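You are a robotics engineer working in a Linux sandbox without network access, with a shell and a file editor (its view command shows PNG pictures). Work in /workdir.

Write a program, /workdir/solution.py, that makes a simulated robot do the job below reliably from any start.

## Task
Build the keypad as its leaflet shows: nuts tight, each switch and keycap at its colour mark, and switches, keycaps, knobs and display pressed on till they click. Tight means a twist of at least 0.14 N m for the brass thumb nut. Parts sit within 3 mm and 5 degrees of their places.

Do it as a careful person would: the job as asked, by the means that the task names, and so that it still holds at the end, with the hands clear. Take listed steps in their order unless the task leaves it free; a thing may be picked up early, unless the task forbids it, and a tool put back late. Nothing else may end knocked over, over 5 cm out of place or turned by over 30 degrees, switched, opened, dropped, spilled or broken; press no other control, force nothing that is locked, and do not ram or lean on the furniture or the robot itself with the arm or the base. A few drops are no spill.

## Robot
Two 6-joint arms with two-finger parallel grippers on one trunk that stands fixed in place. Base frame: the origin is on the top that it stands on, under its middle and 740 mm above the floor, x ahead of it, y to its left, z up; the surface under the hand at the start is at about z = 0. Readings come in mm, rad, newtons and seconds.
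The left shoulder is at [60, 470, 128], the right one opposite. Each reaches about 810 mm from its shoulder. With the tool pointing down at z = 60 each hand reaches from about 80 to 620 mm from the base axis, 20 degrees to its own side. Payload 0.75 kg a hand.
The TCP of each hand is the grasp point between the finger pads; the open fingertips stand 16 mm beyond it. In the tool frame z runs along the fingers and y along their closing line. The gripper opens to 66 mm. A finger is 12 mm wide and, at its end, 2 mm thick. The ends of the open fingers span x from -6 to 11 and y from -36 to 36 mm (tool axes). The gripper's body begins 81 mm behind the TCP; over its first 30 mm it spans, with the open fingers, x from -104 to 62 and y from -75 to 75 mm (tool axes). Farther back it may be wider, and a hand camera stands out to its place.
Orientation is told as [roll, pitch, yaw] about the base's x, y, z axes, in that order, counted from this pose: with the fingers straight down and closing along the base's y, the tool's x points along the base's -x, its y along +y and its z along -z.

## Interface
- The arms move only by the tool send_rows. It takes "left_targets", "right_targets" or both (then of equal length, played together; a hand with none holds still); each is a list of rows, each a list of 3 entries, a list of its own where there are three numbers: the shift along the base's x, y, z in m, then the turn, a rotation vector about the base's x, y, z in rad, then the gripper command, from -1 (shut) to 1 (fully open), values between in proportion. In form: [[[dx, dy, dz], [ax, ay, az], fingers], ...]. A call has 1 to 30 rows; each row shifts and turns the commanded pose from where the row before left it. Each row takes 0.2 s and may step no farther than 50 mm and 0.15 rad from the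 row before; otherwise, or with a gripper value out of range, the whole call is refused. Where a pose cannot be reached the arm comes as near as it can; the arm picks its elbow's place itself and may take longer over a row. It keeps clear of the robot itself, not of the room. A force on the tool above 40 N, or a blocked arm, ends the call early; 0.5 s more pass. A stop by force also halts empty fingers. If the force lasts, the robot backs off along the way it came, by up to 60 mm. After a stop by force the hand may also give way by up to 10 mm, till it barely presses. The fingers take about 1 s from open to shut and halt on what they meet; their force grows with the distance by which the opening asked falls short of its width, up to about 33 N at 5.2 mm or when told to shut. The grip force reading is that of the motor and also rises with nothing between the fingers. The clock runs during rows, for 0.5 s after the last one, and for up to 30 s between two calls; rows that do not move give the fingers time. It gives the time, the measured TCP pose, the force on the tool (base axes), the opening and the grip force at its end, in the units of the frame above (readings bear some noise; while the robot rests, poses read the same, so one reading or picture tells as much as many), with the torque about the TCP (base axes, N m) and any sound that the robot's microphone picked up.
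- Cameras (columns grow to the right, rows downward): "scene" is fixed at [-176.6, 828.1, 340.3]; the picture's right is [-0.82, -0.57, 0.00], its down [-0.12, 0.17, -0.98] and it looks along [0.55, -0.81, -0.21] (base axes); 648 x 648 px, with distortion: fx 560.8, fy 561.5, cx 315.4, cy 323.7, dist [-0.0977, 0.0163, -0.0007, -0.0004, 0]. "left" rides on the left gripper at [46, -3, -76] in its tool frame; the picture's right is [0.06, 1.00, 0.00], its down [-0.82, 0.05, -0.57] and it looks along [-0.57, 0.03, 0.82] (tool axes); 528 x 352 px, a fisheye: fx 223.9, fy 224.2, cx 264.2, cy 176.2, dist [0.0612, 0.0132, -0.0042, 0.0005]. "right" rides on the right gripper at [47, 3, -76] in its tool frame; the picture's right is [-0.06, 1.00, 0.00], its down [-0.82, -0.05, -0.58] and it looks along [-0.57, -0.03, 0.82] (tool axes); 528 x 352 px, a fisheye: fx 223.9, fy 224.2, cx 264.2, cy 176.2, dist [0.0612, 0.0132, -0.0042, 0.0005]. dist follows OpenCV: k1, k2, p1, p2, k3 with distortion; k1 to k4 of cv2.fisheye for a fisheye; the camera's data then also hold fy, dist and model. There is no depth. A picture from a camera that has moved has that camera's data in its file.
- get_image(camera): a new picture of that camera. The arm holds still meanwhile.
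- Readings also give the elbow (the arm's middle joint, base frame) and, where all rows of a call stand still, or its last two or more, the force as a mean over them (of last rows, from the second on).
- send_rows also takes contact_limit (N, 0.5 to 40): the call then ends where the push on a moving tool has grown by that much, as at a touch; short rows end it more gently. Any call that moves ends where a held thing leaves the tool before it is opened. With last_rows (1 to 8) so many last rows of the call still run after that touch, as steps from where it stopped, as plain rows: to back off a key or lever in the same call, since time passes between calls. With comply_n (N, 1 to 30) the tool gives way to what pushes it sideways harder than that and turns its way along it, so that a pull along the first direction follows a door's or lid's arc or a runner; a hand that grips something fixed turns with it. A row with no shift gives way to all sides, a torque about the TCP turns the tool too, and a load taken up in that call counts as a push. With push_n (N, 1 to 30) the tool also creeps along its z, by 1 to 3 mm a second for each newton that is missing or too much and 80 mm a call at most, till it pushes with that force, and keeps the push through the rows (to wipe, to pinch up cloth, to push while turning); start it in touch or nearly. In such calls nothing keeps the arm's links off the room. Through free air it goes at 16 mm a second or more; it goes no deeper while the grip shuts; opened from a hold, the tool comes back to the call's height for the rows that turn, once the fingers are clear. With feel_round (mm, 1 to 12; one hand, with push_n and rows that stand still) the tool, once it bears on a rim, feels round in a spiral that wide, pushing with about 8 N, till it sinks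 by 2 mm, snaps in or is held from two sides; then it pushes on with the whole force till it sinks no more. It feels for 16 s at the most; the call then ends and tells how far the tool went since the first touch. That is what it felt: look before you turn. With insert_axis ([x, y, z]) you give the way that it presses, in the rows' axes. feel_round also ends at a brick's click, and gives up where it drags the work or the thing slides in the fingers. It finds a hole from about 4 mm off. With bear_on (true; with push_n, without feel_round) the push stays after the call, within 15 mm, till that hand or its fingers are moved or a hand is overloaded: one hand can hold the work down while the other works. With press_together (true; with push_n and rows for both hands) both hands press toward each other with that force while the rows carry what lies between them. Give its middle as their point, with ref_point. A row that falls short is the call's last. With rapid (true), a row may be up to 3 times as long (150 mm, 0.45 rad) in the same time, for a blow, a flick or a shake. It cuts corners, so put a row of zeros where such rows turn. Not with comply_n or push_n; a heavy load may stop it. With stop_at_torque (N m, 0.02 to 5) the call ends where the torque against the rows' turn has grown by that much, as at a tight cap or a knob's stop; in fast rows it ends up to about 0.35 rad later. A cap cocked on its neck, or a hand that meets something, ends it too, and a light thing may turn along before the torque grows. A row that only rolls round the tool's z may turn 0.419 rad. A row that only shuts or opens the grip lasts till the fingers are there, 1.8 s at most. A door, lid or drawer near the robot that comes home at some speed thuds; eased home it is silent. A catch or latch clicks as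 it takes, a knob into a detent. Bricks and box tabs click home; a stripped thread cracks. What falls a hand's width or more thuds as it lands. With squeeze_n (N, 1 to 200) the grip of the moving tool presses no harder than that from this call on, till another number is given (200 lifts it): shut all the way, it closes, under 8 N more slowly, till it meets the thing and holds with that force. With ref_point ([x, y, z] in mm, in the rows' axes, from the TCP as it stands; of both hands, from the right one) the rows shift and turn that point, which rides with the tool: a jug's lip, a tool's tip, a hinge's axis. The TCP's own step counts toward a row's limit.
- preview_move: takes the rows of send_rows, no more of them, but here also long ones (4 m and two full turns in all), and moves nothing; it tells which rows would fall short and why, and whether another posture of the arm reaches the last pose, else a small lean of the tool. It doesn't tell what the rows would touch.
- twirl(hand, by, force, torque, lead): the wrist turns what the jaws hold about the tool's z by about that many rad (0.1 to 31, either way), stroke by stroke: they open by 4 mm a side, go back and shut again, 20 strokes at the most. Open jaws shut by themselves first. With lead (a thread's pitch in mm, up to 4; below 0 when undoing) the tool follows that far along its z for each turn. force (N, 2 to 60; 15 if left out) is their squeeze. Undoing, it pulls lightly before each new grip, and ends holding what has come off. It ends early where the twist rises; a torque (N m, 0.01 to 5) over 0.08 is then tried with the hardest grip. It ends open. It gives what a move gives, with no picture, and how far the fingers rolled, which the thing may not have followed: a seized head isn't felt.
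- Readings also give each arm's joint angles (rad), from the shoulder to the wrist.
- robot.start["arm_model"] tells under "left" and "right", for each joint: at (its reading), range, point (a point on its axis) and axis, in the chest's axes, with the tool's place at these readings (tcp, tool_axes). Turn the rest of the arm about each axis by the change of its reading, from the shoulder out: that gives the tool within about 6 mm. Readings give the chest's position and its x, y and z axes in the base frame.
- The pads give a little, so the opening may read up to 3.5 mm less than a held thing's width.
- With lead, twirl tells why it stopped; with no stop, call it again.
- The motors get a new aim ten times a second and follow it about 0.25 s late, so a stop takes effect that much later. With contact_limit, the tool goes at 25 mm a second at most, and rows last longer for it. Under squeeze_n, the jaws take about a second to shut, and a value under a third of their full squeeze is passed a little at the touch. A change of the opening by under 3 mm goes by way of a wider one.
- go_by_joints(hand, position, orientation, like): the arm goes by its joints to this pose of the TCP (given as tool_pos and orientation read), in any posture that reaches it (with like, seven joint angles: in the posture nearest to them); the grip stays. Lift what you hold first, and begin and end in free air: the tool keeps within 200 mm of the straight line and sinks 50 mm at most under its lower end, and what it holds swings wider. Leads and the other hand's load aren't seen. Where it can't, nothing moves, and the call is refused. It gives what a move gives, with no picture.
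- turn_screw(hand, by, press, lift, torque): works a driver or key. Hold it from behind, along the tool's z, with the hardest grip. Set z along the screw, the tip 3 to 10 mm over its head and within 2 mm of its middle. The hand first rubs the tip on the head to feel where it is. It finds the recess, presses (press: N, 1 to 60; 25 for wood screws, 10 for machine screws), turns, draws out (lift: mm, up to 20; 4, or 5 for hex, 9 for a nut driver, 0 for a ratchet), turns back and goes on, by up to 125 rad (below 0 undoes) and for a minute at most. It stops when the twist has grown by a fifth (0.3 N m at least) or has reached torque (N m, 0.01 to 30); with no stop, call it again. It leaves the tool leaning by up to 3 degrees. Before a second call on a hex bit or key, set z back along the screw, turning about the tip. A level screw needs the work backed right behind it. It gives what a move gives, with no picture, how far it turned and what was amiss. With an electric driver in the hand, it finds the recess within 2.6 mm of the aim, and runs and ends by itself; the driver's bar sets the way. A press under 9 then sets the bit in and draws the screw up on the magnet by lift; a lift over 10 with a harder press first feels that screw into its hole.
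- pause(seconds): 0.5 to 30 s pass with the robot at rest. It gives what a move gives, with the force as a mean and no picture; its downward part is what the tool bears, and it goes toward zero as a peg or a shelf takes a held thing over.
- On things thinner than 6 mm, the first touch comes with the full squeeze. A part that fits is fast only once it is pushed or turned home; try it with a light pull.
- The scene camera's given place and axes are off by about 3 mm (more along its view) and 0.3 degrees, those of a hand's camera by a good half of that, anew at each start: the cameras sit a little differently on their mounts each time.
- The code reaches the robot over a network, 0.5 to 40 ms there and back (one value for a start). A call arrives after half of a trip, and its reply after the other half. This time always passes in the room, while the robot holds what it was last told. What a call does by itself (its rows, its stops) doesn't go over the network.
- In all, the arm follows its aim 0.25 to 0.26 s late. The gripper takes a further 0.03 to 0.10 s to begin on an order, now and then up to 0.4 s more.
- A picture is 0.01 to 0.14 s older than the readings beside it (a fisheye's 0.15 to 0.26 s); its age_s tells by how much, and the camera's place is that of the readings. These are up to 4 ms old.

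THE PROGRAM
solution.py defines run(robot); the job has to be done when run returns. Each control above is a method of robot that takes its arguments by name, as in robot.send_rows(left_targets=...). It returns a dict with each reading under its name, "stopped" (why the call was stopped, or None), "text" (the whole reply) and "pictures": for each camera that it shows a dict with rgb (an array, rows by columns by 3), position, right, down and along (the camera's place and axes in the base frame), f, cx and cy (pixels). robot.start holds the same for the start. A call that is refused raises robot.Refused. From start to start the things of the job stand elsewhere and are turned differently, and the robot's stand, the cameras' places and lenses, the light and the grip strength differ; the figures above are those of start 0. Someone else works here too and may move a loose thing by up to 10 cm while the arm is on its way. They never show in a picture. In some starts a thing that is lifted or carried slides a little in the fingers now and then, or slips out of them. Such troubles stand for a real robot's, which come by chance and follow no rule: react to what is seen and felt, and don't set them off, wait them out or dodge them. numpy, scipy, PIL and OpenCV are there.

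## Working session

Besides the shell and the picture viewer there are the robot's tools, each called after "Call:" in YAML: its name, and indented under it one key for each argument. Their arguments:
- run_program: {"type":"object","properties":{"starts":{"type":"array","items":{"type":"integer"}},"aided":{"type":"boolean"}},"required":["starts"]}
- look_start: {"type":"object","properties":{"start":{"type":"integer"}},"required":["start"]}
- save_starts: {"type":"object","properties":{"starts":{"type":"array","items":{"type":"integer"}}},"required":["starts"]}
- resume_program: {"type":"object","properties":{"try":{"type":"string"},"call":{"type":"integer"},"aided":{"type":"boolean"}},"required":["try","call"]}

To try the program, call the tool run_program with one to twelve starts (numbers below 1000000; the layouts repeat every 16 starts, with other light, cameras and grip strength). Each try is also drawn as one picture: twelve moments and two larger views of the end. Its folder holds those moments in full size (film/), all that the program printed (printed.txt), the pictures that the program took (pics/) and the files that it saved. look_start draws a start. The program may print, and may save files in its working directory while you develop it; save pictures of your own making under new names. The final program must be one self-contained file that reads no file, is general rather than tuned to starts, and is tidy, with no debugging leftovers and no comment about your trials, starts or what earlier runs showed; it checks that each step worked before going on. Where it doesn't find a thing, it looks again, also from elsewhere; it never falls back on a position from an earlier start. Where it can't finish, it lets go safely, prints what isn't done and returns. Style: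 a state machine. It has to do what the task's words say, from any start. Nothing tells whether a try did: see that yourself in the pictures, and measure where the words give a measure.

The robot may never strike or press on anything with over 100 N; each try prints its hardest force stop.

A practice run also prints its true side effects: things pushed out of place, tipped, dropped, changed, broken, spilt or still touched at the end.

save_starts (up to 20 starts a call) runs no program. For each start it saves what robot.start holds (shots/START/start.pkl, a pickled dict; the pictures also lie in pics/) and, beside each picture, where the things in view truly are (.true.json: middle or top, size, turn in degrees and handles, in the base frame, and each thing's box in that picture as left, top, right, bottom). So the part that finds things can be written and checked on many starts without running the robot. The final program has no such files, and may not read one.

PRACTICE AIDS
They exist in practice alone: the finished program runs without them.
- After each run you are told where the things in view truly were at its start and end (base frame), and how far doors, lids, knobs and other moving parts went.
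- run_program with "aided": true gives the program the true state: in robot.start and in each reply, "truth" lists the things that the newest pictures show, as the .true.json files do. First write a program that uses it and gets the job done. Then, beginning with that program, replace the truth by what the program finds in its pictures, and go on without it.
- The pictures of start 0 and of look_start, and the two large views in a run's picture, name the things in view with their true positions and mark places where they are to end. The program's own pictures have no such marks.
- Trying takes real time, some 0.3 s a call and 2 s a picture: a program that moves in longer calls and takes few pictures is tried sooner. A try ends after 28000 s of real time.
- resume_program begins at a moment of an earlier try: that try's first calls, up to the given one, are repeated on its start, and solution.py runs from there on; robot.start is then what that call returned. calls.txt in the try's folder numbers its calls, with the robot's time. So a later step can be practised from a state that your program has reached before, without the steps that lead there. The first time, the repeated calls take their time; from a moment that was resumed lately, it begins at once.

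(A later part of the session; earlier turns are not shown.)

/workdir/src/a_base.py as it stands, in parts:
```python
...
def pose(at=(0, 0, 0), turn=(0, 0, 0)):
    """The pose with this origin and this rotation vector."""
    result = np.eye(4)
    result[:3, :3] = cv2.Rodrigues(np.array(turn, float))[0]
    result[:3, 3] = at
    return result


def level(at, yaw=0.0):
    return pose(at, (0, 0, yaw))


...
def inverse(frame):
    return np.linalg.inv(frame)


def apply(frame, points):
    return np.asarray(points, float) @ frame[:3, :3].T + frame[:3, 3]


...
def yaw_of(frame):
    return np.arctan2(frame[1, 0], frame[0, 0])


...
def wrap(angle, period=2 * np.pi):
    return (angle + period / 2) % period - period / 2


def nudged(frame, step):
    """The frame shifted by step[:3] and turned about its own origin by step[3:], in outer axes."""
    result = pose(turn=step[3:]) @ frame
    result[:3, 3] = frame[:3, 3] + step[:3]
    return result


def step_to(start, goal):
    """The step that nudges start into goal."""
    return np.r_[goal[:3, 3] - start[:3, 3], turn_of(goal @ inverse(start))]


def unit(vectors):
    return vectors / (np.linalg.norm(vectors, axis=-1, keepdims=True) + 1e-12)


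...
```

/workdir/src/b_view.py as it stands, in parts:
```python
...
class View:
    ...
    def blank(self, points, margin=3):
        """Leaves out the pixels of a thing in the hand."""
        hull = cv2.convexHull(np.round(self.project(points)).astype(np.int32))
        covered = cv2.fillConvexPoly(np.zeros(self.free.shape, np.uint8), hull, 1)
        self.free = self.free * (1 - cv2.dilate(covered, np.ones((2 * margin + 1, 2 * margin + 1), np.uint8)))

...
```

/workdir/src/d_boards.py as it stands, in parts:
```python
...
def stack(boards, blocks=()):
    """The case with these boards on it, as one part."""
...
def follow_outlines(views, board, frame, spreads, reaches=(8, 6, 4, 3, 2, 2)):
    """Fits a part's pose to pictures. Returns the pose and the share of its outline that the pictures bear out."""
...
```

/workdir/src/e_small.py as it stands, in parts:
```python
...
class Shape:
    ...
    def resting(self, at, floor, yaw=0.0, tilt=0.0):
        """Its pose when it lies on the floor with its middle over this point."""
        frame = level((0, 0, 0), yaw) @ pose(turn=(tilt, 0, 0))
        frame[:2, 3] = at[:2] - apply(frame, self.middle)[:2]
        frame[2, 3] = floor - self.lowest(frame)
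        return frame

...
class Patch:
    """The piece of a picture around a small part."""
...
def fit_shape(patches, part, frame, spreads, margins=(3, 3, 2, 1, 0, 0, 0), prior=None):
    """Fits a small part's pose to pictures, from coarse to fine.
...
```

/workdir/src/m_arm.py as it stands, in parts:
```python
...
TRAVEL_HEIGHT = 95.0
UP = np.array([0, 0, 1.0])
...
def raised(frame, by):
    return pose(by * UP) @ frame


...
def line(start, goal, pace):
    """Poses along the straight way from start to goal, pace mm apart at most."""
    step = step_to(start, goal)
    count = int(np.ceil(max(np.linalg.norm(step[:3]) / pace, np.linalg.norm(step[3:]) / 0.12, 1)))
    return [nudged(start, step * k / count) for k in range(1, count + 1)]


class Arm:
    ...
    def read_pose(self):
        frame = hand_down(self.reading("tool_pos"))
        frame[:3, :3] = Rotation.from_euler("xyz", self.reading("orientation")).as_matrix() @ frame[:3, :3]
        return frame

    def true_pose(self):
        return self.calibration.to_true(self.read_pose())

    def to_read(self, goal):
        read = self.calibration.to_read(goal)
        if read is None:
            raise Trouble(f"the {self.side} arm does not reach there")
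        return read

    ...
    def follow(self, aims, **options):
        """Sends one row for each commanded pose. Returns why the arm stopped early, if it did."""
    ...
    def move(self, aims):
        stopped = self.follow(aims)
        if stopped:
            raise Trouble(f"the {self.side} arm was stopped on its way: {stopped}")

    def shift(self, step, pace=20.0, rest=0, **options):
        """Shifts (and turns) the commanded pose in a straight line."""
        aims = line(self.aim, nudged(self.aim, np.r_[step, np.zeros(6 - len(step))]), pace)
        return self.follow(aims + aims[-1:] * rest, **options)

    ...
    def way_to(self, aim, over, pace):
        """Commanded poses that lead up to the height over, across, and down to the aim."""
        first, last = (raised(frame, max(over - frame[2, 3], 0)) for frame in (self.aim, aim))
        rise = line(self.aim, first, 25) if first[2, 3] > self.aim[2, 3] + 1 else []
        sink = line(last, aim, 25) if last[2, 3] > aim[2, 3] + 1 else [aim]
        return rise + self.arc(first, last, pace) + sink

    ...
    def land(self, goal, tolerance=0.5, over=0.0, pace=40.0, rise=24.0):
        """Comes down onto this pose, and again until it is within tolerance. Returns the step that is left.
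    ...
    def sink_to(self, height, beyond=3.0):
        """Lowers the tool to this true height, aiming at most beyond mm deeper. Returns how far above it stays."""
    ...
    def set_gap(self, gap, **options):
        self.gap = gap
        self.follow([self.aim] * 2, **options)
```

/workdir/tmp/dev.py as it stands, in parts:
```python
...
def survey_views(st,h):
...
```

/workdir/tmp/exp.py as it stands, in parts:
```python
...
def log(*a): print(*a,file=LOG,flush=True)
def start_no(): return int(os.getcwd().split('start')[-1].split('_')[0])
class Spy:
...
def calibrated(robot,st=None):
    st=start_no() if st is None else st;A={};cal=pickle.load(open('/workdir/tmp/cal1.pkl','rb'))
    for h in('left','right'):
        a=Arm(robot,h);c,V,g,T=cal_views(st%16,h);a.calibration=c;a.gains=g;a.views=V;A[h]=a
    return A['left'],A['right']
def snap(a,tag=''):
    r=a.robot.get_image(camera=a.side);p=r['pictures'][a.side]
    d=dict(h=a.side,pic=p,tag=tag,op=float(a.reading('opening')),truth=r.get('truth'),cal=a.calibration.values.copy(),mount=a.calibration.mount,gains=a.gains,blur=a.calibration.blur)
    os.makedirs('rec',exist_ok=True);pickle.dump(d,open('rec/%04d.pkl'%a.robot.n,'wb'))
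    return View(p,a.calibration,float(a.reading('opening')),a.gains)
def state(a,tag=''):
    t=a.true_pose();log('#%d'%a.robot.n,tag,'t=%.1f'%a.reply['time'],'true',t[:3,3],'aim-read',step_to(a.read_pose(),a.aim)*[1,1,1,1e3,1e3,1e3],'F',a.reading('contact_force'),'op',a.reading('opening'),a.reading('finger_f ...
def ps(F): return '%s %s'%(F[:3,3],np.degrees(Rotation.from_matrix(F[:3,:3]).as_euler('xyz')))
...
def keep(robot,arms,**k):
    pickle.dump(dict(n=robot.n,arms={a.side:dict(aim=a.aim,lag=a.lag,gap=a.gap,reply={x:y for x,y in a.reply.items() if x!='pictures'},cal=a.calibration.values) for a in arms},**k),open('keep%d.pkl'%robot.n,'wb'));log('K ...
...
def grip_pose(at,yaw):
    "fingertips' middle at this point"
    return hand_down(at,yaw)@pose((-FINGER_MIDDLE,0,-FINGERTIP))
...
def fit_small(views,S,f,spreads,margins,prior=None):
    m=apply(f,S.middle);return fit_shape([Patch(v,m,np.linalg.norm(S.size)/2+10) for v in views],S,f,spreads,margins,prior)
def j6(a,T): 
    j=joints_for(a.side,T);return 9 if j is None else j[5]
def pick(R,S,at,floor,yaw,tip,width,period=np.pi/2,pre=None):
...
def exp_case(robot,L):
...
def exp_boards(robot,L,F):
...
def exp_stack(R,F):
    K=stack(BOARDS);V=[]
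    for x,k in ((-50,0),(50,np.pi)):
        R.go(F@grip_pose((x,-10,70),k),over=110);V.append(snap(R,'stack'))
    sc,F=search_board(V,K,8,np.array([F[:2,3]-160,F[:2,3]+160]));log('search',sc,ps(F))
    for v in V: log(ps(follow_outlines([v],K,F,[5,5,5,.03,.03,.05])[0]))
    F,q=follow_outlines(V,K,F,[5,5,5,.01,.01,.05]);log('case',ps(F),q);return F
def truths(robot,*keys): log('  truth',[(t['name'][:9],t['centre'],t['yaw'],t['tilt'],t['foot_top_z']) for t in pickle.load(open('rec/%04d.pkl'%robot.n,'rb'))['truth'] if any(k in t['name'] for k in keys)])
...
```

```bash
cd /workdir; cat src/m_arm.py tmp/dev.py tmp/exp.py; cat solution.py
```

```text
# ---------------------------------------------------------------- moving an arm

FULL_OPENING = 66.0
TRAVEL_HEIGHT = 95.0
UP = np.array([0, 0, 1.0])


class Trouble(Exception):
    """A step did not work out."""


def raised(frame, by):
    return pose(by * UP) @ frame


def reach_of(side, points):
    """How far points lie from a shoulder, seen from above."""
    return np.linalg.norm(np.asarray(points)[..., :2] - SHOULDERS[side][:2], axis=-1)


def line(start, goal, pace):
    """Poses along the straight way from start to goal, pace mm apart at most."""
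    step = step_to(start, goal)
    count = int(np.ceil(max(np.linalg.norm(step[:3]) / pace, np.linalg.norm(step[3:]) / 0.12, 1)))
    return [nudged(start, step * k / count) for k in range(1, count + 1)]


class Arm:
    """One arm with its camera. Goals are true poses; the calibration turns them into commands."""

    def __init__(self, robot, side):
        self.robot, self.side = robot, side
        self.calibration = Calibration(side)
        self.gains = (1, 1, 1)
        self.reply = robot.start
        self.aim = self.read_pose()
        self.lag = np.zeros(6)      # how far the joints stay behind their aim at the end of a descent
        self.gap = FULL_OPENING

    def reading(self, name):
        return np.array(self.reply[f"{self.side}_{name}"])

    def read_pose(self):
        frame = hand_down(self.reading("tool_pos"))
        frame[:3, :3] = Rotation.from_euler("xyz", self.reading("orientation")).as_matrix() @ frame[:3, :3]
        return frame

    def true_pose(self):
        return self.calibration.to_true(self.read_pose())

    def to_read(self, goal):
        read = self.calibration.to_read(goal)
        if read is None:
            raise Trouble(f"the {self.side} arm does not reach there")
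        return read

    def look(self):
        picture = self.robot.get_image(camera=self.side)["pictures"][self.side]
        return View(picture, self.calibration, float(self.reading("opening")), self.gains)

    def follow(self, aims, **options):
        """Sends one row for each commanded pose. Returns why the arm stopped early, if it did."""
        fingers = float(np.clip(2 * self.gap / FULL_OPENING - 1, -1, 1))
        for first in range(0, len(aims), 30):
            batch = aims[first:first + 30]
            steps = [step_to(a, b) for a, b in zip([self.aim] + batch, batch)]
            rows = [[(step[:3] / 1000).tolist(), step[3:].tolist(), fingers] for step in steps]
            self.reply = self.robot.send_rows(**{f"{self.side}_targets": rows}, **options)
            if self.reply["stopped"]:
                self.aim = self.read_pose()
                return self.reply["stopped"]
            self.aim = batch[-1]
        return None

    def move(self, aims):
        stopped = self.follow(aims)
        if stopped:
            raise Trouble(f"the {self.side} arm was stopped on its way: {stopped}")

    def shift(self, step, pace=20.0, rest=0, **options):
        """Shifts (and turns) the commanded pose in a straight line."""
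        aims = line(self.aim, nudged(self.aim, np.r_[step, np.zeros(6 - len(step))]), pace)
        return self.follow(aims + aims[-1:] * rest, **options)

    def arc(self, start, goal, pace):
        """Commanded poses along an arc about the shoulder, with the wrist turning within its range."""
        shoulder = SHOULDERS[self.side]
        ends = [joints_for(self.side, frame) for frame in (start, goal)]
        if any(joints is None for joints in ends):
            return line(start, goal, pace)
        spin = (ends[1][0] - ends[0][0]) - (ends[1][5] - ends[0][5])
        lean = turn_of(level((0, 0, 0), -spin) @ goal @ inverse(start))
        polar = [np.array([np.hypot(*p[:2]), np.arctan2(p[1], p[0]), p[2]])
                 for p in (start[:3, 3] - shoulder, goal[:3, 3] - shoulder)]
        change = polar[1] - polar[0]
        length = np.linalg.norm(change * (1, max(polar[0][0], polar[1][0]), 1))
        count = int(np.ceil(max(length / pace, (abs(spin) + np.linalg.norm(lean)) / 0.14, 1)))
        aims = []
        for share in np.arange(1, count + 1) / count:
            radius, bearing, height = polar[0] + share * change
            frame = level((0, 0, 0), share * spin) @ pose(turn=share * lean) @ start
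            frame[:3, 3] = shoulder + (radius * np.cos(bearing), radius * np.sin(bearing), height)
            aims.append(frame)
        return aims

    def way_to(self, aim, over, pace):
        """Commanded poses that lead up to the height over, across, and down to the aim."""
        first, last = (raised(frame, max(over - frame[2, 3], 0)) for frame in (self.aim, aim))
        rise = line(self.aim, first, 25) if first[2, 3] > self.aim[2, 3] + 1 else []
        sink = line(last, aim, 25) if last[2, 3] > aim[2, 3] + 1 else [aim]
        return rise + self.arc(first, last, pace) + sink

    def go(self, goal, over=0.0, pace=40.0):
        """Moves to about this pose, crossing at the height over or higher."""
        self.move(self.way_to(self.to_read(goal), over, pace))

    def land(self, goal, tolerance=0.5, over=0.0, pace=40.0, rise=24.0):
        """Comes down onto this pose, and again until it is within tolerance. Returns the step that is left.

        Coming from a leaning, turned pose above, all joints take up their friction the same way each time."""
        read = self.to_read(goal)
        outward = unit(np.r_[read[:2, 3] - SHOULDERS[self.side][:2], 0])
        for attempt in range(5):
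            aim = nudged(read, self.lag)
            above = nudged(aim, np.r_[rise * UP, 0.05 * outward + 0.03 * UP])
            way = line(self.aim, above, 20) if attempt else self.way_to(above, over, pace)
            self.move(way + [above] + line(above, raised(aim, 12), 7) + line(raised(aim, 12), aim, 4) + [aim])
            miss = step_to(self.read_pose(), read)
            self.lag = self.lag + miss * (0.8 if attempt else 1)
            if np.linalg.norm(miss * (1, 1, 0.25, 30, 30, 60)) < tolerance * (1 + attempt / 4):
                break
        return miss

    def sink_to(self, height, beyond=3.0):
        """Lowers the tool to this true height, aiming at most beyond mm deeper. Returns how far above it stays."""
        left = self.true_pose()[2, 3] - height
        room = left + beyond
        while left > 0.5 and room > 0.3:
            step = min(max(left - 0.7, 0.8), room)
            self.shift(-step * UP, pace=3.0, rest=1)
            room, left = room - step, self.true_pose()[2, 3] - height
        return left

    def set_gap(self, gap, **options):
        self.gap = gap
        self.follow([self.aim] * 2, **options)
import glob,pickle,sys,time,os
import numpy as np
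np.set_printoptions(precision=2,suppress=True,linewidth=200)
for _f in sorted(glob.glob('/workdir/src/[a-y]_*.py')): exec(compile(open(_f).read(),_f,'exec'))
def survey_data(st):
    f=glob.glob(f'/workdir/runs/01[12]_start{st}/data.pkl')[0];return pickle.load(open(f,'rb'))
def survey_views(st,h):
    D=survey_data(st);c=Calibration(h)
    V=[View(d['pic'],c,d['r'][h+'_opening']) for d in D['data'] if d['h']==h]
    op=[v for v in V if v.opening>60];fit_mount(c,op);g=white_balance(op)
    for v in V: v.refresh(g)
    T={}
    for t in D['start']['truth']+sum([d['truth'] for d in D['data']],[]):
        n=t['name']
        if 'nut' in n: n+=str(int(t['centre'][1])//20)
        T.setdefault(n,t)
    return c,V,g,T
def show(ims,cols,f='/workdir/tmp/a.png',rgb=True):
    ims=[np.clip(i,0,255).astype(np.uint8) for i in ims];ims=[i if i.ndim==3 else np.dstack([i]*3) for i in ims]
    H=max(i.shape[0] for i in ims)+2;W=max(i.shape[1] for i in ims)+2
    ims=[cv2.copyMakeBorder(i,0,H-i.shape[0],0,W-i.shape[1],0) for i in ims]
    while len(ims)%cols: ims.append(np.zeros_like(ims[0]))
    cv2.imwrite(f,np.vstack([np.hstack(ims[i:i+cols]) for i in range(0,len(ims),cols)])[...,::-1])
def label(im,t,c=(255,255,0),at=(2,11)):
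    im=np.ascontiguousarray(np.clip(im,0,255).astype(np.uint8));cv2.putText(im,str(t),at,0,.4,c,1);return im
HH={'left':{'pink':(22,.5),'orange':(22,2),'green':(16,8)},'right':{'red':(13,3),'yellow':(13,2),'green':(13,3),'blue':(13,3),'orange':(22,2),'purple':(12,3)}}
def mosaic(V,lo,hi,z,step=1.0):
    G=ground_grid(lo,hi,z,step);S=[]
    for v in V:
        uv=v.project(G);im=sample(v.rgb,uv);im[~(v.shows(uv)&near_camera(v,G))]=np.nan;S.append(im)
    import warnings
    with warnings.catch_warnings():
        warnings.simplefilter('ignore');return np.nan_to_num(np.nanmean(S,0))
def rec_views(run):
    out=[]
    for d in pickle.load(open(glob.glob(f'/workdir/runs/{run}/rec.pkl')[0],'rb')):
        c=Calibration(d['h']);c.values=d['cal'];c.mount=d['mount'];c.blur=d.get('blur',.8);v=View(d['pic'],c,d['op'],d['gains']);v.tag=d['tag'];v.truth={t['name']:t for t in d['truth'] or []};out.append(v)
    return out
def crop(v,at,r=32,s=5):
    c=v.project(np.array(at,float));g=np.stack(np.meshgrid(np.arange(-r,r,1/s),np.arange(-r,r,1/s)),-1)
    return cv2.remap(v.rgb,(c-g).astype(np.float32),None,cv2.INTER_CUBIC)
def cal_views(st,h,f='cal1.pkl'):
    c,V,g,T=survey_views(st,h);c.values=pickle.load(open('/workdir/tmp/'+f,'rb'))[st,h];V=[v for v in V if v.opening>60]
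    for v in V:v.refresh(g)
    return c,V,g,T
def recs(run):
    out={}
    for f in sorted(glob.glob(f'/workdir/runs/{run}/rec/*.pkl')):
        d=pickle.load(open(f,'rb'));c=Calibration(d['h']);c.values=d['cal'];c.mount=d['mount'];c.blur=d['blur'];v=View(d['pic'],c,d['op'],d['gains']);v.tag=d['tag'];v.truth={t['name']:t for t in d['truth'] or []};v.n=int(f[-8:-4]);out[v.n]=v
    return out
def flip(v,s=1): return label(cv2.resize(v.rgb[::-1,::-1],None,fx=s,fy=s,interpolation=cv2.INTER_CUBIC),f'{v.n} {v.tag}')
def overlay(v,items,s=2,im=None):
    "items: (points in world, colour)"
    im=np.clip(cv2.resize(v.rgb,None,fx=s,fy=s,interpolation=cv2.INTER_CUBIC),0,255).astype(np.uint8).copy()
    for p,c in items:
        for q in (v.project(p)+.5)*s-.5:
            if np.all(abs(q)<5000): cv2.circle(im,(int(q[0]*8),int(q[1]*8)),8,c,-1,shift=3)
    return label(im[::-1,::-1],f'{getattr(v,"n","")} {getattr(v,"tag","")}')
def board_pts(v,B,F): return apply(F,measure_outlines(v,B,F,2)[0])
# experiment helpers: exec'd inside solution.py during development
exec(open('/workdir/tmp/dev.py').read())
LOG=open('log.txt','w');REC=[]
def log(*a): print(*a,file=LOG,flush=True)
def start_no(): return int(os.getcwd().split('start')[-1].split('_')[0])
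class Spy:
    "logs the calls; keeps the truth"
    def __init__(s,robot,n=0): s.r=robot;s.start=robot.start;s.n=n;s.truth={};s.Refused=robot.Refused;s.verbose=False
    def __getattr__(s,name):
        f=getattr(s.r,name)
        def call(**k):
            r=f(**k);s.n+=1
            for t in r.get('truth') or []: s.truth[t['name']]=t
            if name!='get_image' and (s.verbose or r.get('stopped') or name!='send_rows'): log('  #%d'%s.n,name,{a:b for a,b in k.items() if 'targets' not in a},'|',text(r))
            return r
        return call
def text(r):
    import re
    return ' '.join(l for l in r['text'].split('\n') if not re.match(r'(left_|right_|chest|time:)',l))[:400]
def calibrated(robot,st=None):
    st=start_no() if st is None else st;A={};cal=pickle.load(open('/workdir/tmp/cal1.pkl','rb'))
    for h in('left','right'):
        a=Arm(robot,h);c,V,g,T=cal_views(st%16,h);a.calibration=c;a.gains=g;a.views=V;A[h]=a
    return A['left'],A['right']
def snap(a,tag=''):
    r=a.robot.get_image(camera=a.side);p=r['pictures'][a.side]
    d=dict(h=a.side,pic=p,tag=tag,op=float(a.reading('opening')),truth=r.get('truth'),cal=a.calibration.values.copy(),mount=a.calibration.mount,gains=a.gains,blur=a.calibration.blur)
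    os.makedirs('rec',exist_ok=True);pickle.dump(d,open('rec/%04d.pkl'%a.robot.n,'wb'))
    return View(p,a.calibration,float(a.reading('opening')),a.gains)
def state(a,tag=''):
    t=a.true_pose();log('#%d'%a.robot.n,tag,'t=%.1f'%a.reply['time'],'true',t[:3,3],'aim-read',step_to(a.read_pose(),a.aim)*[1,1,1,1e3,1e3,1e3],'F',a.reading('contact_force'),'op',a.reading('opening'),a.reading('finger_force'),a.reply['stopped'] or '')
def ps(F): return '%s %s'%(F[:3,3],np.degrees(Rotation.from_matrix(F[:3,:3]).as_euler('xyz')))
def tr(robot,name):
    t=robot.truth.get(name);return t and (name,t['centre'],t['yaw'],t['tilt'],t['foot_top_z'])
def aimed(at,yaw,pitch,dist):
    "tool pose that looks at 'at' from pitch (>0: fingers lean forward), camera 'dist' away, target 15deg off the tool axis"
    R=level((0,0,0),yaw)@pose(turn=(0,-pitch,0))@hand_down((0,0,0))
    p=np.array([46,0,-76])+dist*np.array([-np.sin(.3),0,np.cos(.3)])
    R[:3,3]=np.array(at)-R[:3,:3]@p;return R
def keep(robot,arms,**k):
    pickle.dump(dict(n=robot.n,arms={a.side:dict(aim=a.aim,lag=a.lag,gap=a.gap,reply={x:y for x,y in a.reply.items() if x!='pictures'},cal=a.calibration.values) for a in arms},**k),open('keep%d.pkl'%robot.n,'wb'));log('KEPT',robot.n)
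def restore(robot,arms,f):
    D=pickle.load(open('/workdir/runs/'+f,'rb'));robot.n=D['n']
    for a in arms:
        d=D['arms'][a.side];a.aim,a.lag,a.gap,a.reply=d['aim'],d['lag'],d['gap'],d['reply'];a.calibration.values=d['cal']
    return D
def grip_pose(at,yaw):
    "fingertips' middle at this point"
    return hand_down(at,yaw)@pose((-FINGER_MIDDLE,0,-FINGERTIP))
LEVEL=[5,5,2,.003,.003,.05]
N={'case':'keypad case','circuit board':'keypad circuit board','switch plate':'switch plate','damper':'damper frame'}
def fit_small(views,S,f,spreads,margins,prior=None):
    m=apply(f,S.middle);return fit_shape([Patch(v,m,np.linalg.norm(S.size)/2+10) for v in views],S,f,spreads,margins,prior)
def j6(a,T): 
    j=joints_for(a.side,T);return 9 if j is None else j[5]
def pick(R,S,at,floor,yaw,tip,width,period=np.pi/2,pre=None):
    f=S.resting(np.array(at,float),floor,np.radians(yaw));w=1 if S.period else 0
    k=min(np.arange(0,6.2,period),key=lambda k:abs(j6(R,f@grip_pose((0,0,tip),k))));G=grip_pose((0,0,tip),k)
    R.gap=width+16;R.go(raised(f@G,45),over=75);v1=snap(R,'look')
    f=fit_small([v1],S,f,[8,8,0,0,0,.3*w],(6,6,5,3,2,1,0));log('look',ps(f))
    R.land(raised(f@G,S.height+2-tip),1.5);v2=snap(R,'pre')
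    f=fit_small([v1,v2],S,f,[3,3,3,0,0,.2*w],(2,1,0,0));log('pre',ps(f))
    R.land(raised(f@G,3),1.0);R.sink_to((f@G)[2,3]);R.set_gap(0);state(R,'shut');held=inverse(R.true_pose())@f
    R.shift((0,0,40));v=snap(R,'held');H=fit_small([v],S,v.tool@held,[2,2,1.5,.05,.05,.1*w],(2,1,1,0,0,0));log('held',ps(inverse(v.tool@held)@H),'in tool',ps(inverse(v.tool)@H))
    return inverse(v.tool)@H
def exp_case(robot,L):
    sc,F=search_board(L.views,CASE,8,np.array([(60,-250),(560,250)]));F,q=follow_outlines(L.views,CASE,F,LEVEL)
    y0=yaw_of(F);y1=np.radians(-28);y1=y0+wrap(y1-y0,np.pi);goal=level((300,-20,8),y1)
    k=min((0,np.pi),key=lambda k:max(abs(j6(L,hand_down(f[:3,3]+(0,0,30),yaw_of(f)+k))) for f in (F,goal)))
    G=grip_pose((0,32,10.8),k)
    L.go(raised(F@G,60),over=95);v=snap(L,'case');F,q=follow_outlines([v],CASE,F,LEVEL);F=level(np.r_[F[:2,3],8],yaw_of(F))
    L.gap=24;L.land(raised(F@G,8),1.5);L.sink_to((F@G)[2,3]);L.set_gap(0);L.shift((0,0,35),6)
    L.move(line(L.aim,raised(L.to_read(goal@G),32),15));L.shift((0,0,-35),5,rest=1);L.set_gap(24);L.shift((0,0,60));v=snap(L,'after')
    F,q=follow_outlines([v],CASE,goal,LEVEL,(16,12,8,6,4,3,2,2));F[2,3]=8;return F
def exp_boards(robot,L,F):
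    placed=[]
    for B in BOARDS:
        sc,P=search_board(L.views,B,20,np.array([(60,100),(560,450)]));P,q=follow_outlines(L.views,B,P,LEVEL)
        if B is DAMPER and np.sin(yaw_of(P))>0: P=P@level((0,0,0),np.pi)
        seat=F@pose(B.seat)
        G,k=min([(grip_pose((-32*np.cos(k),0,-1.5),k),k) for k in (0,np.pi)],key=lambda o:reach_of('left',(seat@o[0])[:3,3]))
        L.gap=66;L.go(raised(seat@G@pose((40,0,0)),42),over=70);v=snap(L,'case')
        F,q=follow_outlines([v],stack(placed),F,LEVEL);F=level(F[:3,3],yaw_of(F));seat=F@pose(B.seat)
        L.go(raised(P@G@pose((40,0,0)),40),over=80);v=snap(L,'board');P,q=follow_outlines([v],B,P,LEVEL);P=level(P[:3,3],yaw_of(P))
        L.gap=min(66,B.size[1]+14);L.land(raised(P@G,8),1.5);L.sink_to((P@G)[2,3]);L.set_gap(0);held=inverse(L.true_pose())@P
        L.go(raised(seat@inverse(held),35),over=80,pace=30);v=snap(L,'held')
        H,q=follow_outlines([v],B,v.tool@held,[2,2,2,.03,.03,.02],(6,4,3,2,2));held=inverse(v.tool)@H
        m=L.land(raised(seat@inverse(held),STUD_TOP-B.seat[2]+2.5),.5)
        v=snap(L,'hover');H,q=follow_outlines([v],B,v.tool@held,[1,1,1,.01,.01,.01],(3,2,2));log('hover',B.name,q,ps(inverse(seat)@H))
        log('sink',L.sink_to((seat@inverse(held))[2,3]+(9.5 if B is CIRCUIT else 3)));state(L)
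        v=snap(L,'down');H,q=follow_outlines([v],B,v.tool@held,[1,1,1,.05,.05,.01],(6,4,3,2,2));log('down',q,ps(inverse(seat)@H))
        L.set_gap(min(66,B.size[1]+8));L.shift((0,0,40));placed.append(B);v=snap(L,'after');log('after',tr(robot,N[B.name]),tr(robot,N['case']))
    L.gap=66;L.go(hand_down((300,330,150)),over=100)
    return F
def exp_stack(R,F):
    K=stack(BOARDS);V=[]
    for x,k in ((-50,0),(50,np.pi)):
        R.go(F@grip_pose((x,-10,70),k),over=110);V.append(snap(R,'stack'))
    sc,F=search_board(V,K,8,np.array([F[:2,3]-160,F[:2,3]+160]));log('search',sc,ps(F))
    for v in V: log(ps(follow_outlines([v],K,F,[5,5,5,.03,.03,.05])[0]))
    F,q=follow_outlines(V,K,F,[5,5,5,.01,.01,.05]);log('case',ps(F),q);return F
def truths(robot,*keys): log('  truth',[(t['name'][:9],t['centre'],t['yaw'],t['tilt'],t['foot_top_z']) for t in pickle.load(open('rec/%04d.pkl'%robot.n,'rb'))['truth'] if any(k in t['name'] for k in keys)])
def hover(R,S,held,F,site,h=3,blocks=()):
    "site: pose of the part at first contact, in the case frame"
    K=stack(BOARDS,blocks)
    if S.period: site=min((site@level((0,0,0),k) for k in np.arange(0,6.2,S.period)),key=lambda s:abs(wrap(yaw_of(s@inverse(held)@np.diag([-1,1,-1,1.]))-(0 if site[0,3]>0 else np.pi))))
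    else: held=inverse(grip_pose((0,0,0),0));held[:3,3]=hover.at;site=site@level((0,0,0),0 if site[0,3]>0 else np.pi)
    goal=lambda h: raised(F@site@inverse(held),h)
    R.go(goal(20),over=80);v=snap(R,'over');v.blank(apply(v.tool@held,S.corners));F,q=follow_outlines([v],K,F,[3,3,3,.005,.005,.02],(6,4,3,2,2));log('case',ps(F),q)
    m=R.land(goal(h),.5);state(R,'hover');v=snap(R,'hover');v.blank(apply(v.tool@held,S.corners));F,q=follow_outlines([v],K,F,[3,3,3,.005,.005,.02],(4,3,2,2));log('case',ps(F),q,'part',ps(inverse(F@site)@v.tool@held))
    return F,site,held
exec(open('/workdir/tmp/exp.py').read())
def run(robot):
    robot=Spy(robot);L,R=calibrated(robot);st=start_no();T=survey_views(st,'right')[3]
    F=exp_boards(robot,L,exp_case(robot,L));F=exp_stack(R,F);keep(robot,(L,R),F=F)
    S=SHAPES['nut']
    for x,t in zip(STUD_X,[t for n,t in T.items() if 'nut' in n]):
        robot.verbose=False
        held=pick(R,S,np.array(t['centre'][:2])-(4,1),8,0,3.6,19.6,period=.3);hover.at=held[:3,3]
        F,site,held=hover(R,S,held,F,pose((x,STUD_Y,STUD_TOP)))
        robot.verbose=True
        for i in range(4):
            R.shift((0,0,-3),3,rest=1);state(R,'down');log('h',(inverse(F@site)@R.true_pose()@held)[:3,3])
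        snap(R,'down');truths(robot,'nut','case')
        for i in range(3):
            R.reply=robot.twirl(hand='right',by=6.3 if x<0 else 15,force=15,torque=.16,lead=.8);state(R,'twirled');snap(R,'twirled');truths(robot,'nut','case')
        R.aim=R.read_pose();R.gap=30;R.shift((0,0,40));snap(R,'up');state(R)
```

```bash
cd /workdir; python3 - <<'E'
import re
s=open('src/m_arm.py').read()
old=s[s.index("    def land(self"):s.index("    def sink_to")]
new='''    def land(self, goal, tolerance=0.5, over=0.0, pace=40.0, rise=24.0, attempts=5):
        """Comes down onto this pose, and again until it is within tolerance. Returns the step that is left.

        Coming from a leaning, turned pose above, all joints take up their friction the same way each time."""
        read = self.to_read(goal)
        outward = unit(np.r_[read[:2, 3] - SHOULDERS[self.side][:2], 0])
        for attempt in range(attempts):
            aim = nudged(read, self.lag)
            above = nudged(aim, np.r_[rise * UP, 0.05 * outward + 0.03 * UP])
            way = line(self.aim, above, 20) if attempt else self.way_to(above, over, pace)
            self.move(way + [above] + line(above, raised(aim, 12), 7) + line(raised(aim, 12), aim, 4) + [aim])
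            miss = step_to(self.read_pose(), read)
            self.lag = self.lag + miss * (0.8 if attempt else 1)
            if np.linalg.norm(miss * (1, 1, 0.25, 30, 30, 60)) < tolerance * (1 + attempt / 4):
                break
        return miss

    def arrive(self, goal, over=TRAVEL_HEIGHT, pace=40.0):
        """Comes down onto a pose in free air at a new place, and learns the joints' lag there."""
        self.lag = np.zeros(6)
        self.land(goal, over=over, pace=pace, attempts=1)

'''
open('src/m_arm.py','w').write(s.replace(old,new))
s=open('tmp/exp.py').read()
a=s.index("def fit_small");b=s.index("def j6")
s=s[:a]+'''def fit_small(views,part,f,spreads,margins,prior=None):
    S=SHAPES[part[0]];m=apply(f,S.middle);return fit_shape([Patch(v,m,np.linalg.norm(S.size)/2+10) for v in views],part,f,spreads,margins,prior)
'''+s[b:]
a=s.index("def pick");b=s.index("def exp_case")
s=s[:a]+'''def pick(R,part,at,floor,yaw,tip,width,period=np.pi/2,dx=0,k0=0):
    S=SHAPES[part[0]];f=S.resting(np.array(at,float),floor,np.radians(yaw));w=1 if S.period else 0
    k=min(k0+np.arange(0,6.2,period),key=lambda k:abs(j6(R,f@grip_pose((0,0,tip),k))));G=grip_pose((0,0,tip),k)@pose((dx,0,0))
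    R.gap=width+16;R.arrive(raised(f@G,45),over=75);v1=snap(R,'look')
    f=fit_small([v1],part,f,[8,8,0,0,0,.3*w],(6,6,5,3,2,1,0));log('look',part,ps(f))
    R.land(raised(f@G,S.height+2-tip),1.5);v2=snap(R,'pre')
    f=fit_small([v1,v2],part,f,[3,3,3,0,0,.2*w],(2,1,0,0));log('pre',ps(f))
    R.land(raised(f@G,3),.8);R.sink_to((f@G)[2,3]);R.set_gap(0);state(R,'shut');held=inverse(R.true_pose())@f
    R.shift((0,0,40));v=snap(R,'held');H=fit_small([v],part,v.tool@held,[2,2,1.5,.05,.05,.1*w],(2,1,1,0,0,0));log('held',ps(inverse(v.tool@held)@H),'in tool',ps(inverse(v.tool)@H))
    return inverse(v.tool)@H
'''+s[b:]
a=s.index("def hover")
s=s[:a]+'''FLIP=np.diag([-1,1,-1,1.])
def hover(R,part,held,F,site,h=3,blocks=(),off=(0,0)):
    "site: pose of the part at first contact, in the case frame"
    S=SHAPES[part[0]];K=stack(BOARDS,blocks);want=0 if site[0,3]>0 else np.pi
    if S.period: site=min((site@level((0,0,0),k) for k in np.arange(0,6.2,S.period)),key=lambda s:abs(wrap(yaw_of(s@inverse(held)@FLIP)-want)))
    else: at=held[:3,3];held=FLIP.copy();held[:3,3]=at;site=site@level((0,0,0),want)
    goal=lambda h: raised(F@pose((*off,0))@site@inverse(held),h)
    R.arrive(goal(25),over=80);v=snap(R,'over');v.blank(apply(v.tool@held,S.corners));F,q=follow_outlines([v],K,F,[3,3,3,.005,.005,.02],(8,6,4,3,2,2));log('case',ps(F),q)
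    m=R.land(goal(h),.5);state(R,'hover');v=snap(R,'hover');v.blank(apply(v.tool@held,S.corners));F,q=follow_outlines([v],K,F,[3,3,3,.005,.005,.02],(4,3,2,2));e=inverse(F@site)@v.tool@held;log('case',ps(F),q,'part',ps(e))
    if np.linalg.norm(step_to(v.tool,goal(h))[:2])>.8 or e[2,3]<0: m=R.land(goal(h),.5);state(R,'hover2')
    return F,site,held
'''
open('tmp/exp.py','w').write(s)
E
cat > solution.py <<'E'
exec(open('/workdir/tmp/exp.py').read())
import traceback
def run(robot):
    robot=Spy(robot);L,R=calibrated(robot);st=start_no();T=survey_views(st,'right')[3]
    F=exp_boards(robot,L,exp_case(robot,L));F=exp_stack(R,F);keep(robot,(L,R),F=F)
    def where(site,held): log('   at',ps(inverse(F@site)@R.true_pose()@held))
    for x,t in zip(STUD_X,[t for n,t in T.items() if 'nut' in n]):
        robot.verbose=False;part=('nut','brass',0)
        held=pick(R,part,np.array(t['centre'][:2])-(4,1),8,0,4,19.6,period=.3,dx=3.5)
        F,site,held=hover(R,part,held,F,pose((x,STUD_Y,STUD_TOP)))
        robot.verbose=True
        for i in range(3):
            R.shift((0,0,-3),3,rest=1);state(R,'down');where(site,held)
        snap(R,'down');truths(robot,'nut','case')
        for i in range(4):
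            R.reply=robot.twirl(hand='right',by=6.3 if i<2 else 15,force=15,torque=.16,lead=.8);state(R,'twirled');where(site,held);snap(R,'twirled');truths(robot,'nut','case')
        R.aim=R.read_pose();R.gap=30;R.shift((0,0,40));snap(R,'up');state(R)
    for kind,tip,w,z in (('switch',6.5,15,16.6),('cap',3,17,26.6)):
      for n,c in enumerate(('red','blue','green')):
        try:
            robot.verbose=False;part=(kind,c,0);t=[t for k,t in T.items() if c in k and kind in k][0]
            if t['tilt']>5: continue
            held=pick(R,part,np.array(t['centre'][:2])-(4,1),t['foot_top_z'][0],t['yaw'],tip,w)
            F,site,held=hover(R,part,held,F,pose((KEY_X[c],STUD_Y,z)))
            robot.verbose=True
            if n==0:
                for i in range(10):
                    R.shift((0,0,-4),2,rest=2);state(R,'down');where(site,held)
                    if 'click' in R.reply['text']: break
            else:
                for i in range(2): R.shift((0,0,-4),2,rest=2);state(R,'down');where(site,held)
                if n==1: R.follow([R.aim]*30,push_n=15)
                else: R.follow([R.aim]*10,push_n=15,feel_round=3)
                state(R,'pushed');where(site,held)
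            snap(R,'pressed');truths(robot,c,'case')
            R.aim=R.read_pose();R.set_gap(w+8);R.shift((0,0,40));snap(R,'up');truths(robot,c,'case')
        except Exception: log(traceback.format_exc())
E
python3 - <<'E'
exec(open('/workdir/tmp/dev.py').read())
for st in (2,7):
    T=survey_views(st,'right')[3]
    print(st,[(k,t['centre'],t['tilt'],t['foot_top_z']) for k,t in T.items() if any(c in k for c in('red','blue','green','nut'))])
E
```

```text
2 [('brass thumb nut-9', [405.0, -168.0, 15.0], 0, [8.0, 21.0]), ('brass thumb nut-12', [391.0, -222.0, 15.0], 0, [8.0, 21.0]), ('red key switch', [229.0, -314.0, 15.0], 0, [8.0, 23.0]), ('blue key switch', [41.0, -315.0, 7.0], 0, [0.0, 15.0]), ('green key switch', [284.0, -352.0, 15.0], 0, [8.0, 23.0]), ('red keycap', [320.0, -170.0, 13.0], 0, [8.0, 18.0]), ('blue keycap', [301.0, -269.0, 13.0], 0, [8.0, 18.0])]
7 [('brass thumb nut-7', [348.0, -130.0, 15.0], 0, [8.0, 21.0]), ('brass thumb nut-11', [365.0, -217.0, 15.0], 0, [8.0, 21.0]), ('red key switch', [174.0, -260.0, 7.0], 0, [0.0, 15.0]), ('blue key switch', [227.0, -411.0, 15.0], 0, [8.0, 23.0]), ('green key switch', [241.0, -332.0, 15.0], 0, [8.0, 23.0]), ('red keycap', [294.0, -209.0, 13.0], 0, [8.0, 18.0]), ('blue keycap', [307.0, -250.0, 13.0], 0, [8.0, 18.0])]
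```

Call:
run_program:
  starts: [2,7]
  aided: true

```text
start 2: the program ran to its end; ended at 491 s after 259 calls; force stops 1, the hardest at 44 N; side effects: none; picture: runs/018_start2/film.png
truly, at the start (base frame, mm): keypad case middle [275.0, 1.0, 20.0], turned -88.0 degrees; keypad circuit board middle [256.0, 281.0, 29.0], turned -88.0 degrees; damper frame middle [337.0, 284.0, 22.0], turned -88.0 degrees; switch plate middle [401.0, 286.0, 21.0], turned -88.0 degrees; brass thumb nut middle [405.0, -168.0, 15.0], turned 97.0 degrees; brass thumb nut middle [391.0, -222.0, 15.0], turned -88.0 degrees; red key switch middle [229.0, -314.0, 15.0], turned 103.0 degrees; brown key switch middle [176.0, -125.0, 7.0], turned 34.0 degrees; blue key switch middle [41.0, -315.0, 7.0], turned -144.0 degrees; white key switch middle [87.0, -187.0, 7.0], turned -8.0 degrees; green key switch middle [284.0, -352.0, 15.0], turned -88.0 degrees; yellow key switch middle [198.0, -198.0, 7.0], turned 116.0 degrees; red keycap middle [320.0, -170.0, 13.0], turned -101.0 degrees; brown keycap middle [338.0, -354.0, 13.0], turned -88.0 degrees; blue keycap middle [301.0, -269.0, 13.0], turned -39.0 degrees; white keycap middle [215.0, -483.0, 5.0], turned -72.0 degrees
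truly, at the end (base frame, mm): keypad case middle [297.0, -24.0, 20.0], turned -24.0 degrees; keypad circuit board middle [297.0, -26.0, 29.0], turned -24.0 degrees; damper frame middle [291.0, -38.0, 23.0], turned -24.0 degrees; switch plate middle [290.0, -39.0, 26.0], turned -24.0 degrees; brass thumb nut middle [221.0, -7.0, 36.0], turned 8.0 degrees; brass thumb nut middle [475.0, -203.0, 15.0], turned -85.0 degrees; red key switch middle [253.0, -25.0, 35.0], turned 179.0 degrees; brown key switch middle [176.0, -125.0, 7.0], turned 34.0 degrees; blue key switch middle [41.0, -315.0, 7.0], turned -144.0 degrees; white key switch middle [87.0, -187.0, 7.0], turned -8.0 degrees; green key switch middle [317.0, -50.0, 29.0], turned -114.0 degrees; yellow key switch middle [198.0, -198.0, 7.0], turned 116.0 degrees; red keycap middle [253.0, -34.0, 36.0], turned -91.0 degrees; blue keycap middle [284.0, -35.0, 31.0], turned 66.0 degrees; white keycap middle [215.0, -483.0, 5.0], turned -72.0 degrees; green keycap middle [354.0, -154.0, 13.0], turned 3.0 degrees

start 7: the program crashed; ended at 19 s after 9 calls; force stops 0; side effects: none; picture: runs/018_start7/film.png
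truly, at the start (base frame, mm): keypad case middle [257.0, 10.0, 20.0], turned -90.0 degrees; keypad circuit board middle [487.0, 79.0, 17.0], turned -98.0 degrees; damper frame middle [329.0, 290.0, 22.0], turned -90.0 degrees; switch plate middle [392.0, 290.0, 21.0], turned -90.0 degrees; brass thumb nut middle [348.0, -130.0, 15.0], turned 45.0 degrees; brass thumb nut middle [365.0, -217.0, 15.0], turned -90.0 degrees; red key switch middle [174.0, -260.0, 7.0], turned -178.0 degrees; brown key switch middle [99.0, -39.0, 7.0], turned -41.0 degrees; blue key switch middle [227.0, -411.0, 15.0], turned -160.0 degrees; white key switch middle [216.0, -240.0, 15.0], turned -13.0 degrees; green key switch middle [241.0, -332.0, 15.0], turned 64.0 degrees; yellow key switch middle [204.0, -164.0, 15.0], turned -136.0 degrees; red keycap middle [294.0, -209.0, 13.0], turned 35.0 degrees; brown keycap middle [326.0, -339.0, 13.0], turned 68.0 degrees; blue keycap middle [307.0, -250.0, 13.0], turned -90.0 degrees; white keycap middle [326.0, -398.0, 13.0], turned 178.0 degrees
truly, at the end (base frame, mm): keypad case middle [264.0, 4.0, 24.0], turned -69.0 degrees; keypad circuit board middle [487.0, 79.0, 17.0], turned -98.0 degrees; damper frame middle [329.0, 290.0, 22.0], turned -90.0 degrees; switch plate middle [392.0, 290.0, 21.0], turned -90.0 degrees; brass thumb nut middle [348.0, -130.0, 15.0], turned 45.0 degrees; brass thumb nut middle [365.0, -217.0, 15.0], turned -90.0 degrees; red key switch middle [174.0, -260.0, 7.0], turned -178.0 degrees; brown key switch middle [99.0, -39.0, 7.0], turned -41.0 degrees; blue key switch middle [227.0, -411.0, 15.0], turned -160.0 degrees; white key switch middle [216.0, -240.0, 15.0], turned -13.0 degrees; green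 key switch middle [241.0, -332.0, 15.0], turned 64.0 degrees; yellow key switch middle [204.0, -164.0, 15.0], turned -136.0 degrees; red keycap middle [294.0, -209.0, 13.0], turned 35.0 degrees; brown keycap middle [326.0, -339.0, 13.0], turned 68.0 degrees; blue keycap middle [307.0, -250.0, 13.0], turned -90.0 degrees; white keycap middle [326.0, -398.0, 13.0], turned 178.0 degrees
Traceback (most recent call last):
  File "solution.py", line 5, in run
    F=exp_boards(robot,L,exp_case(robot,L));F=exp_stack(R,F);keep(robot,(L,R),F=F)
                         ~~~~~~~~^^^^^^^^^
  File "<string>", line 73, in exp_case
  File "/workdir/src/m_arm.py", line 80, in move
    raise Trouble(f"the {self.side} arm was stopped on its way: {stopped}")
<run_path>.Trouble: the left arm was stopped on its way: stopped in row 7 (left hand): the held thing left the tool; the commanded pose is now the measured one
```

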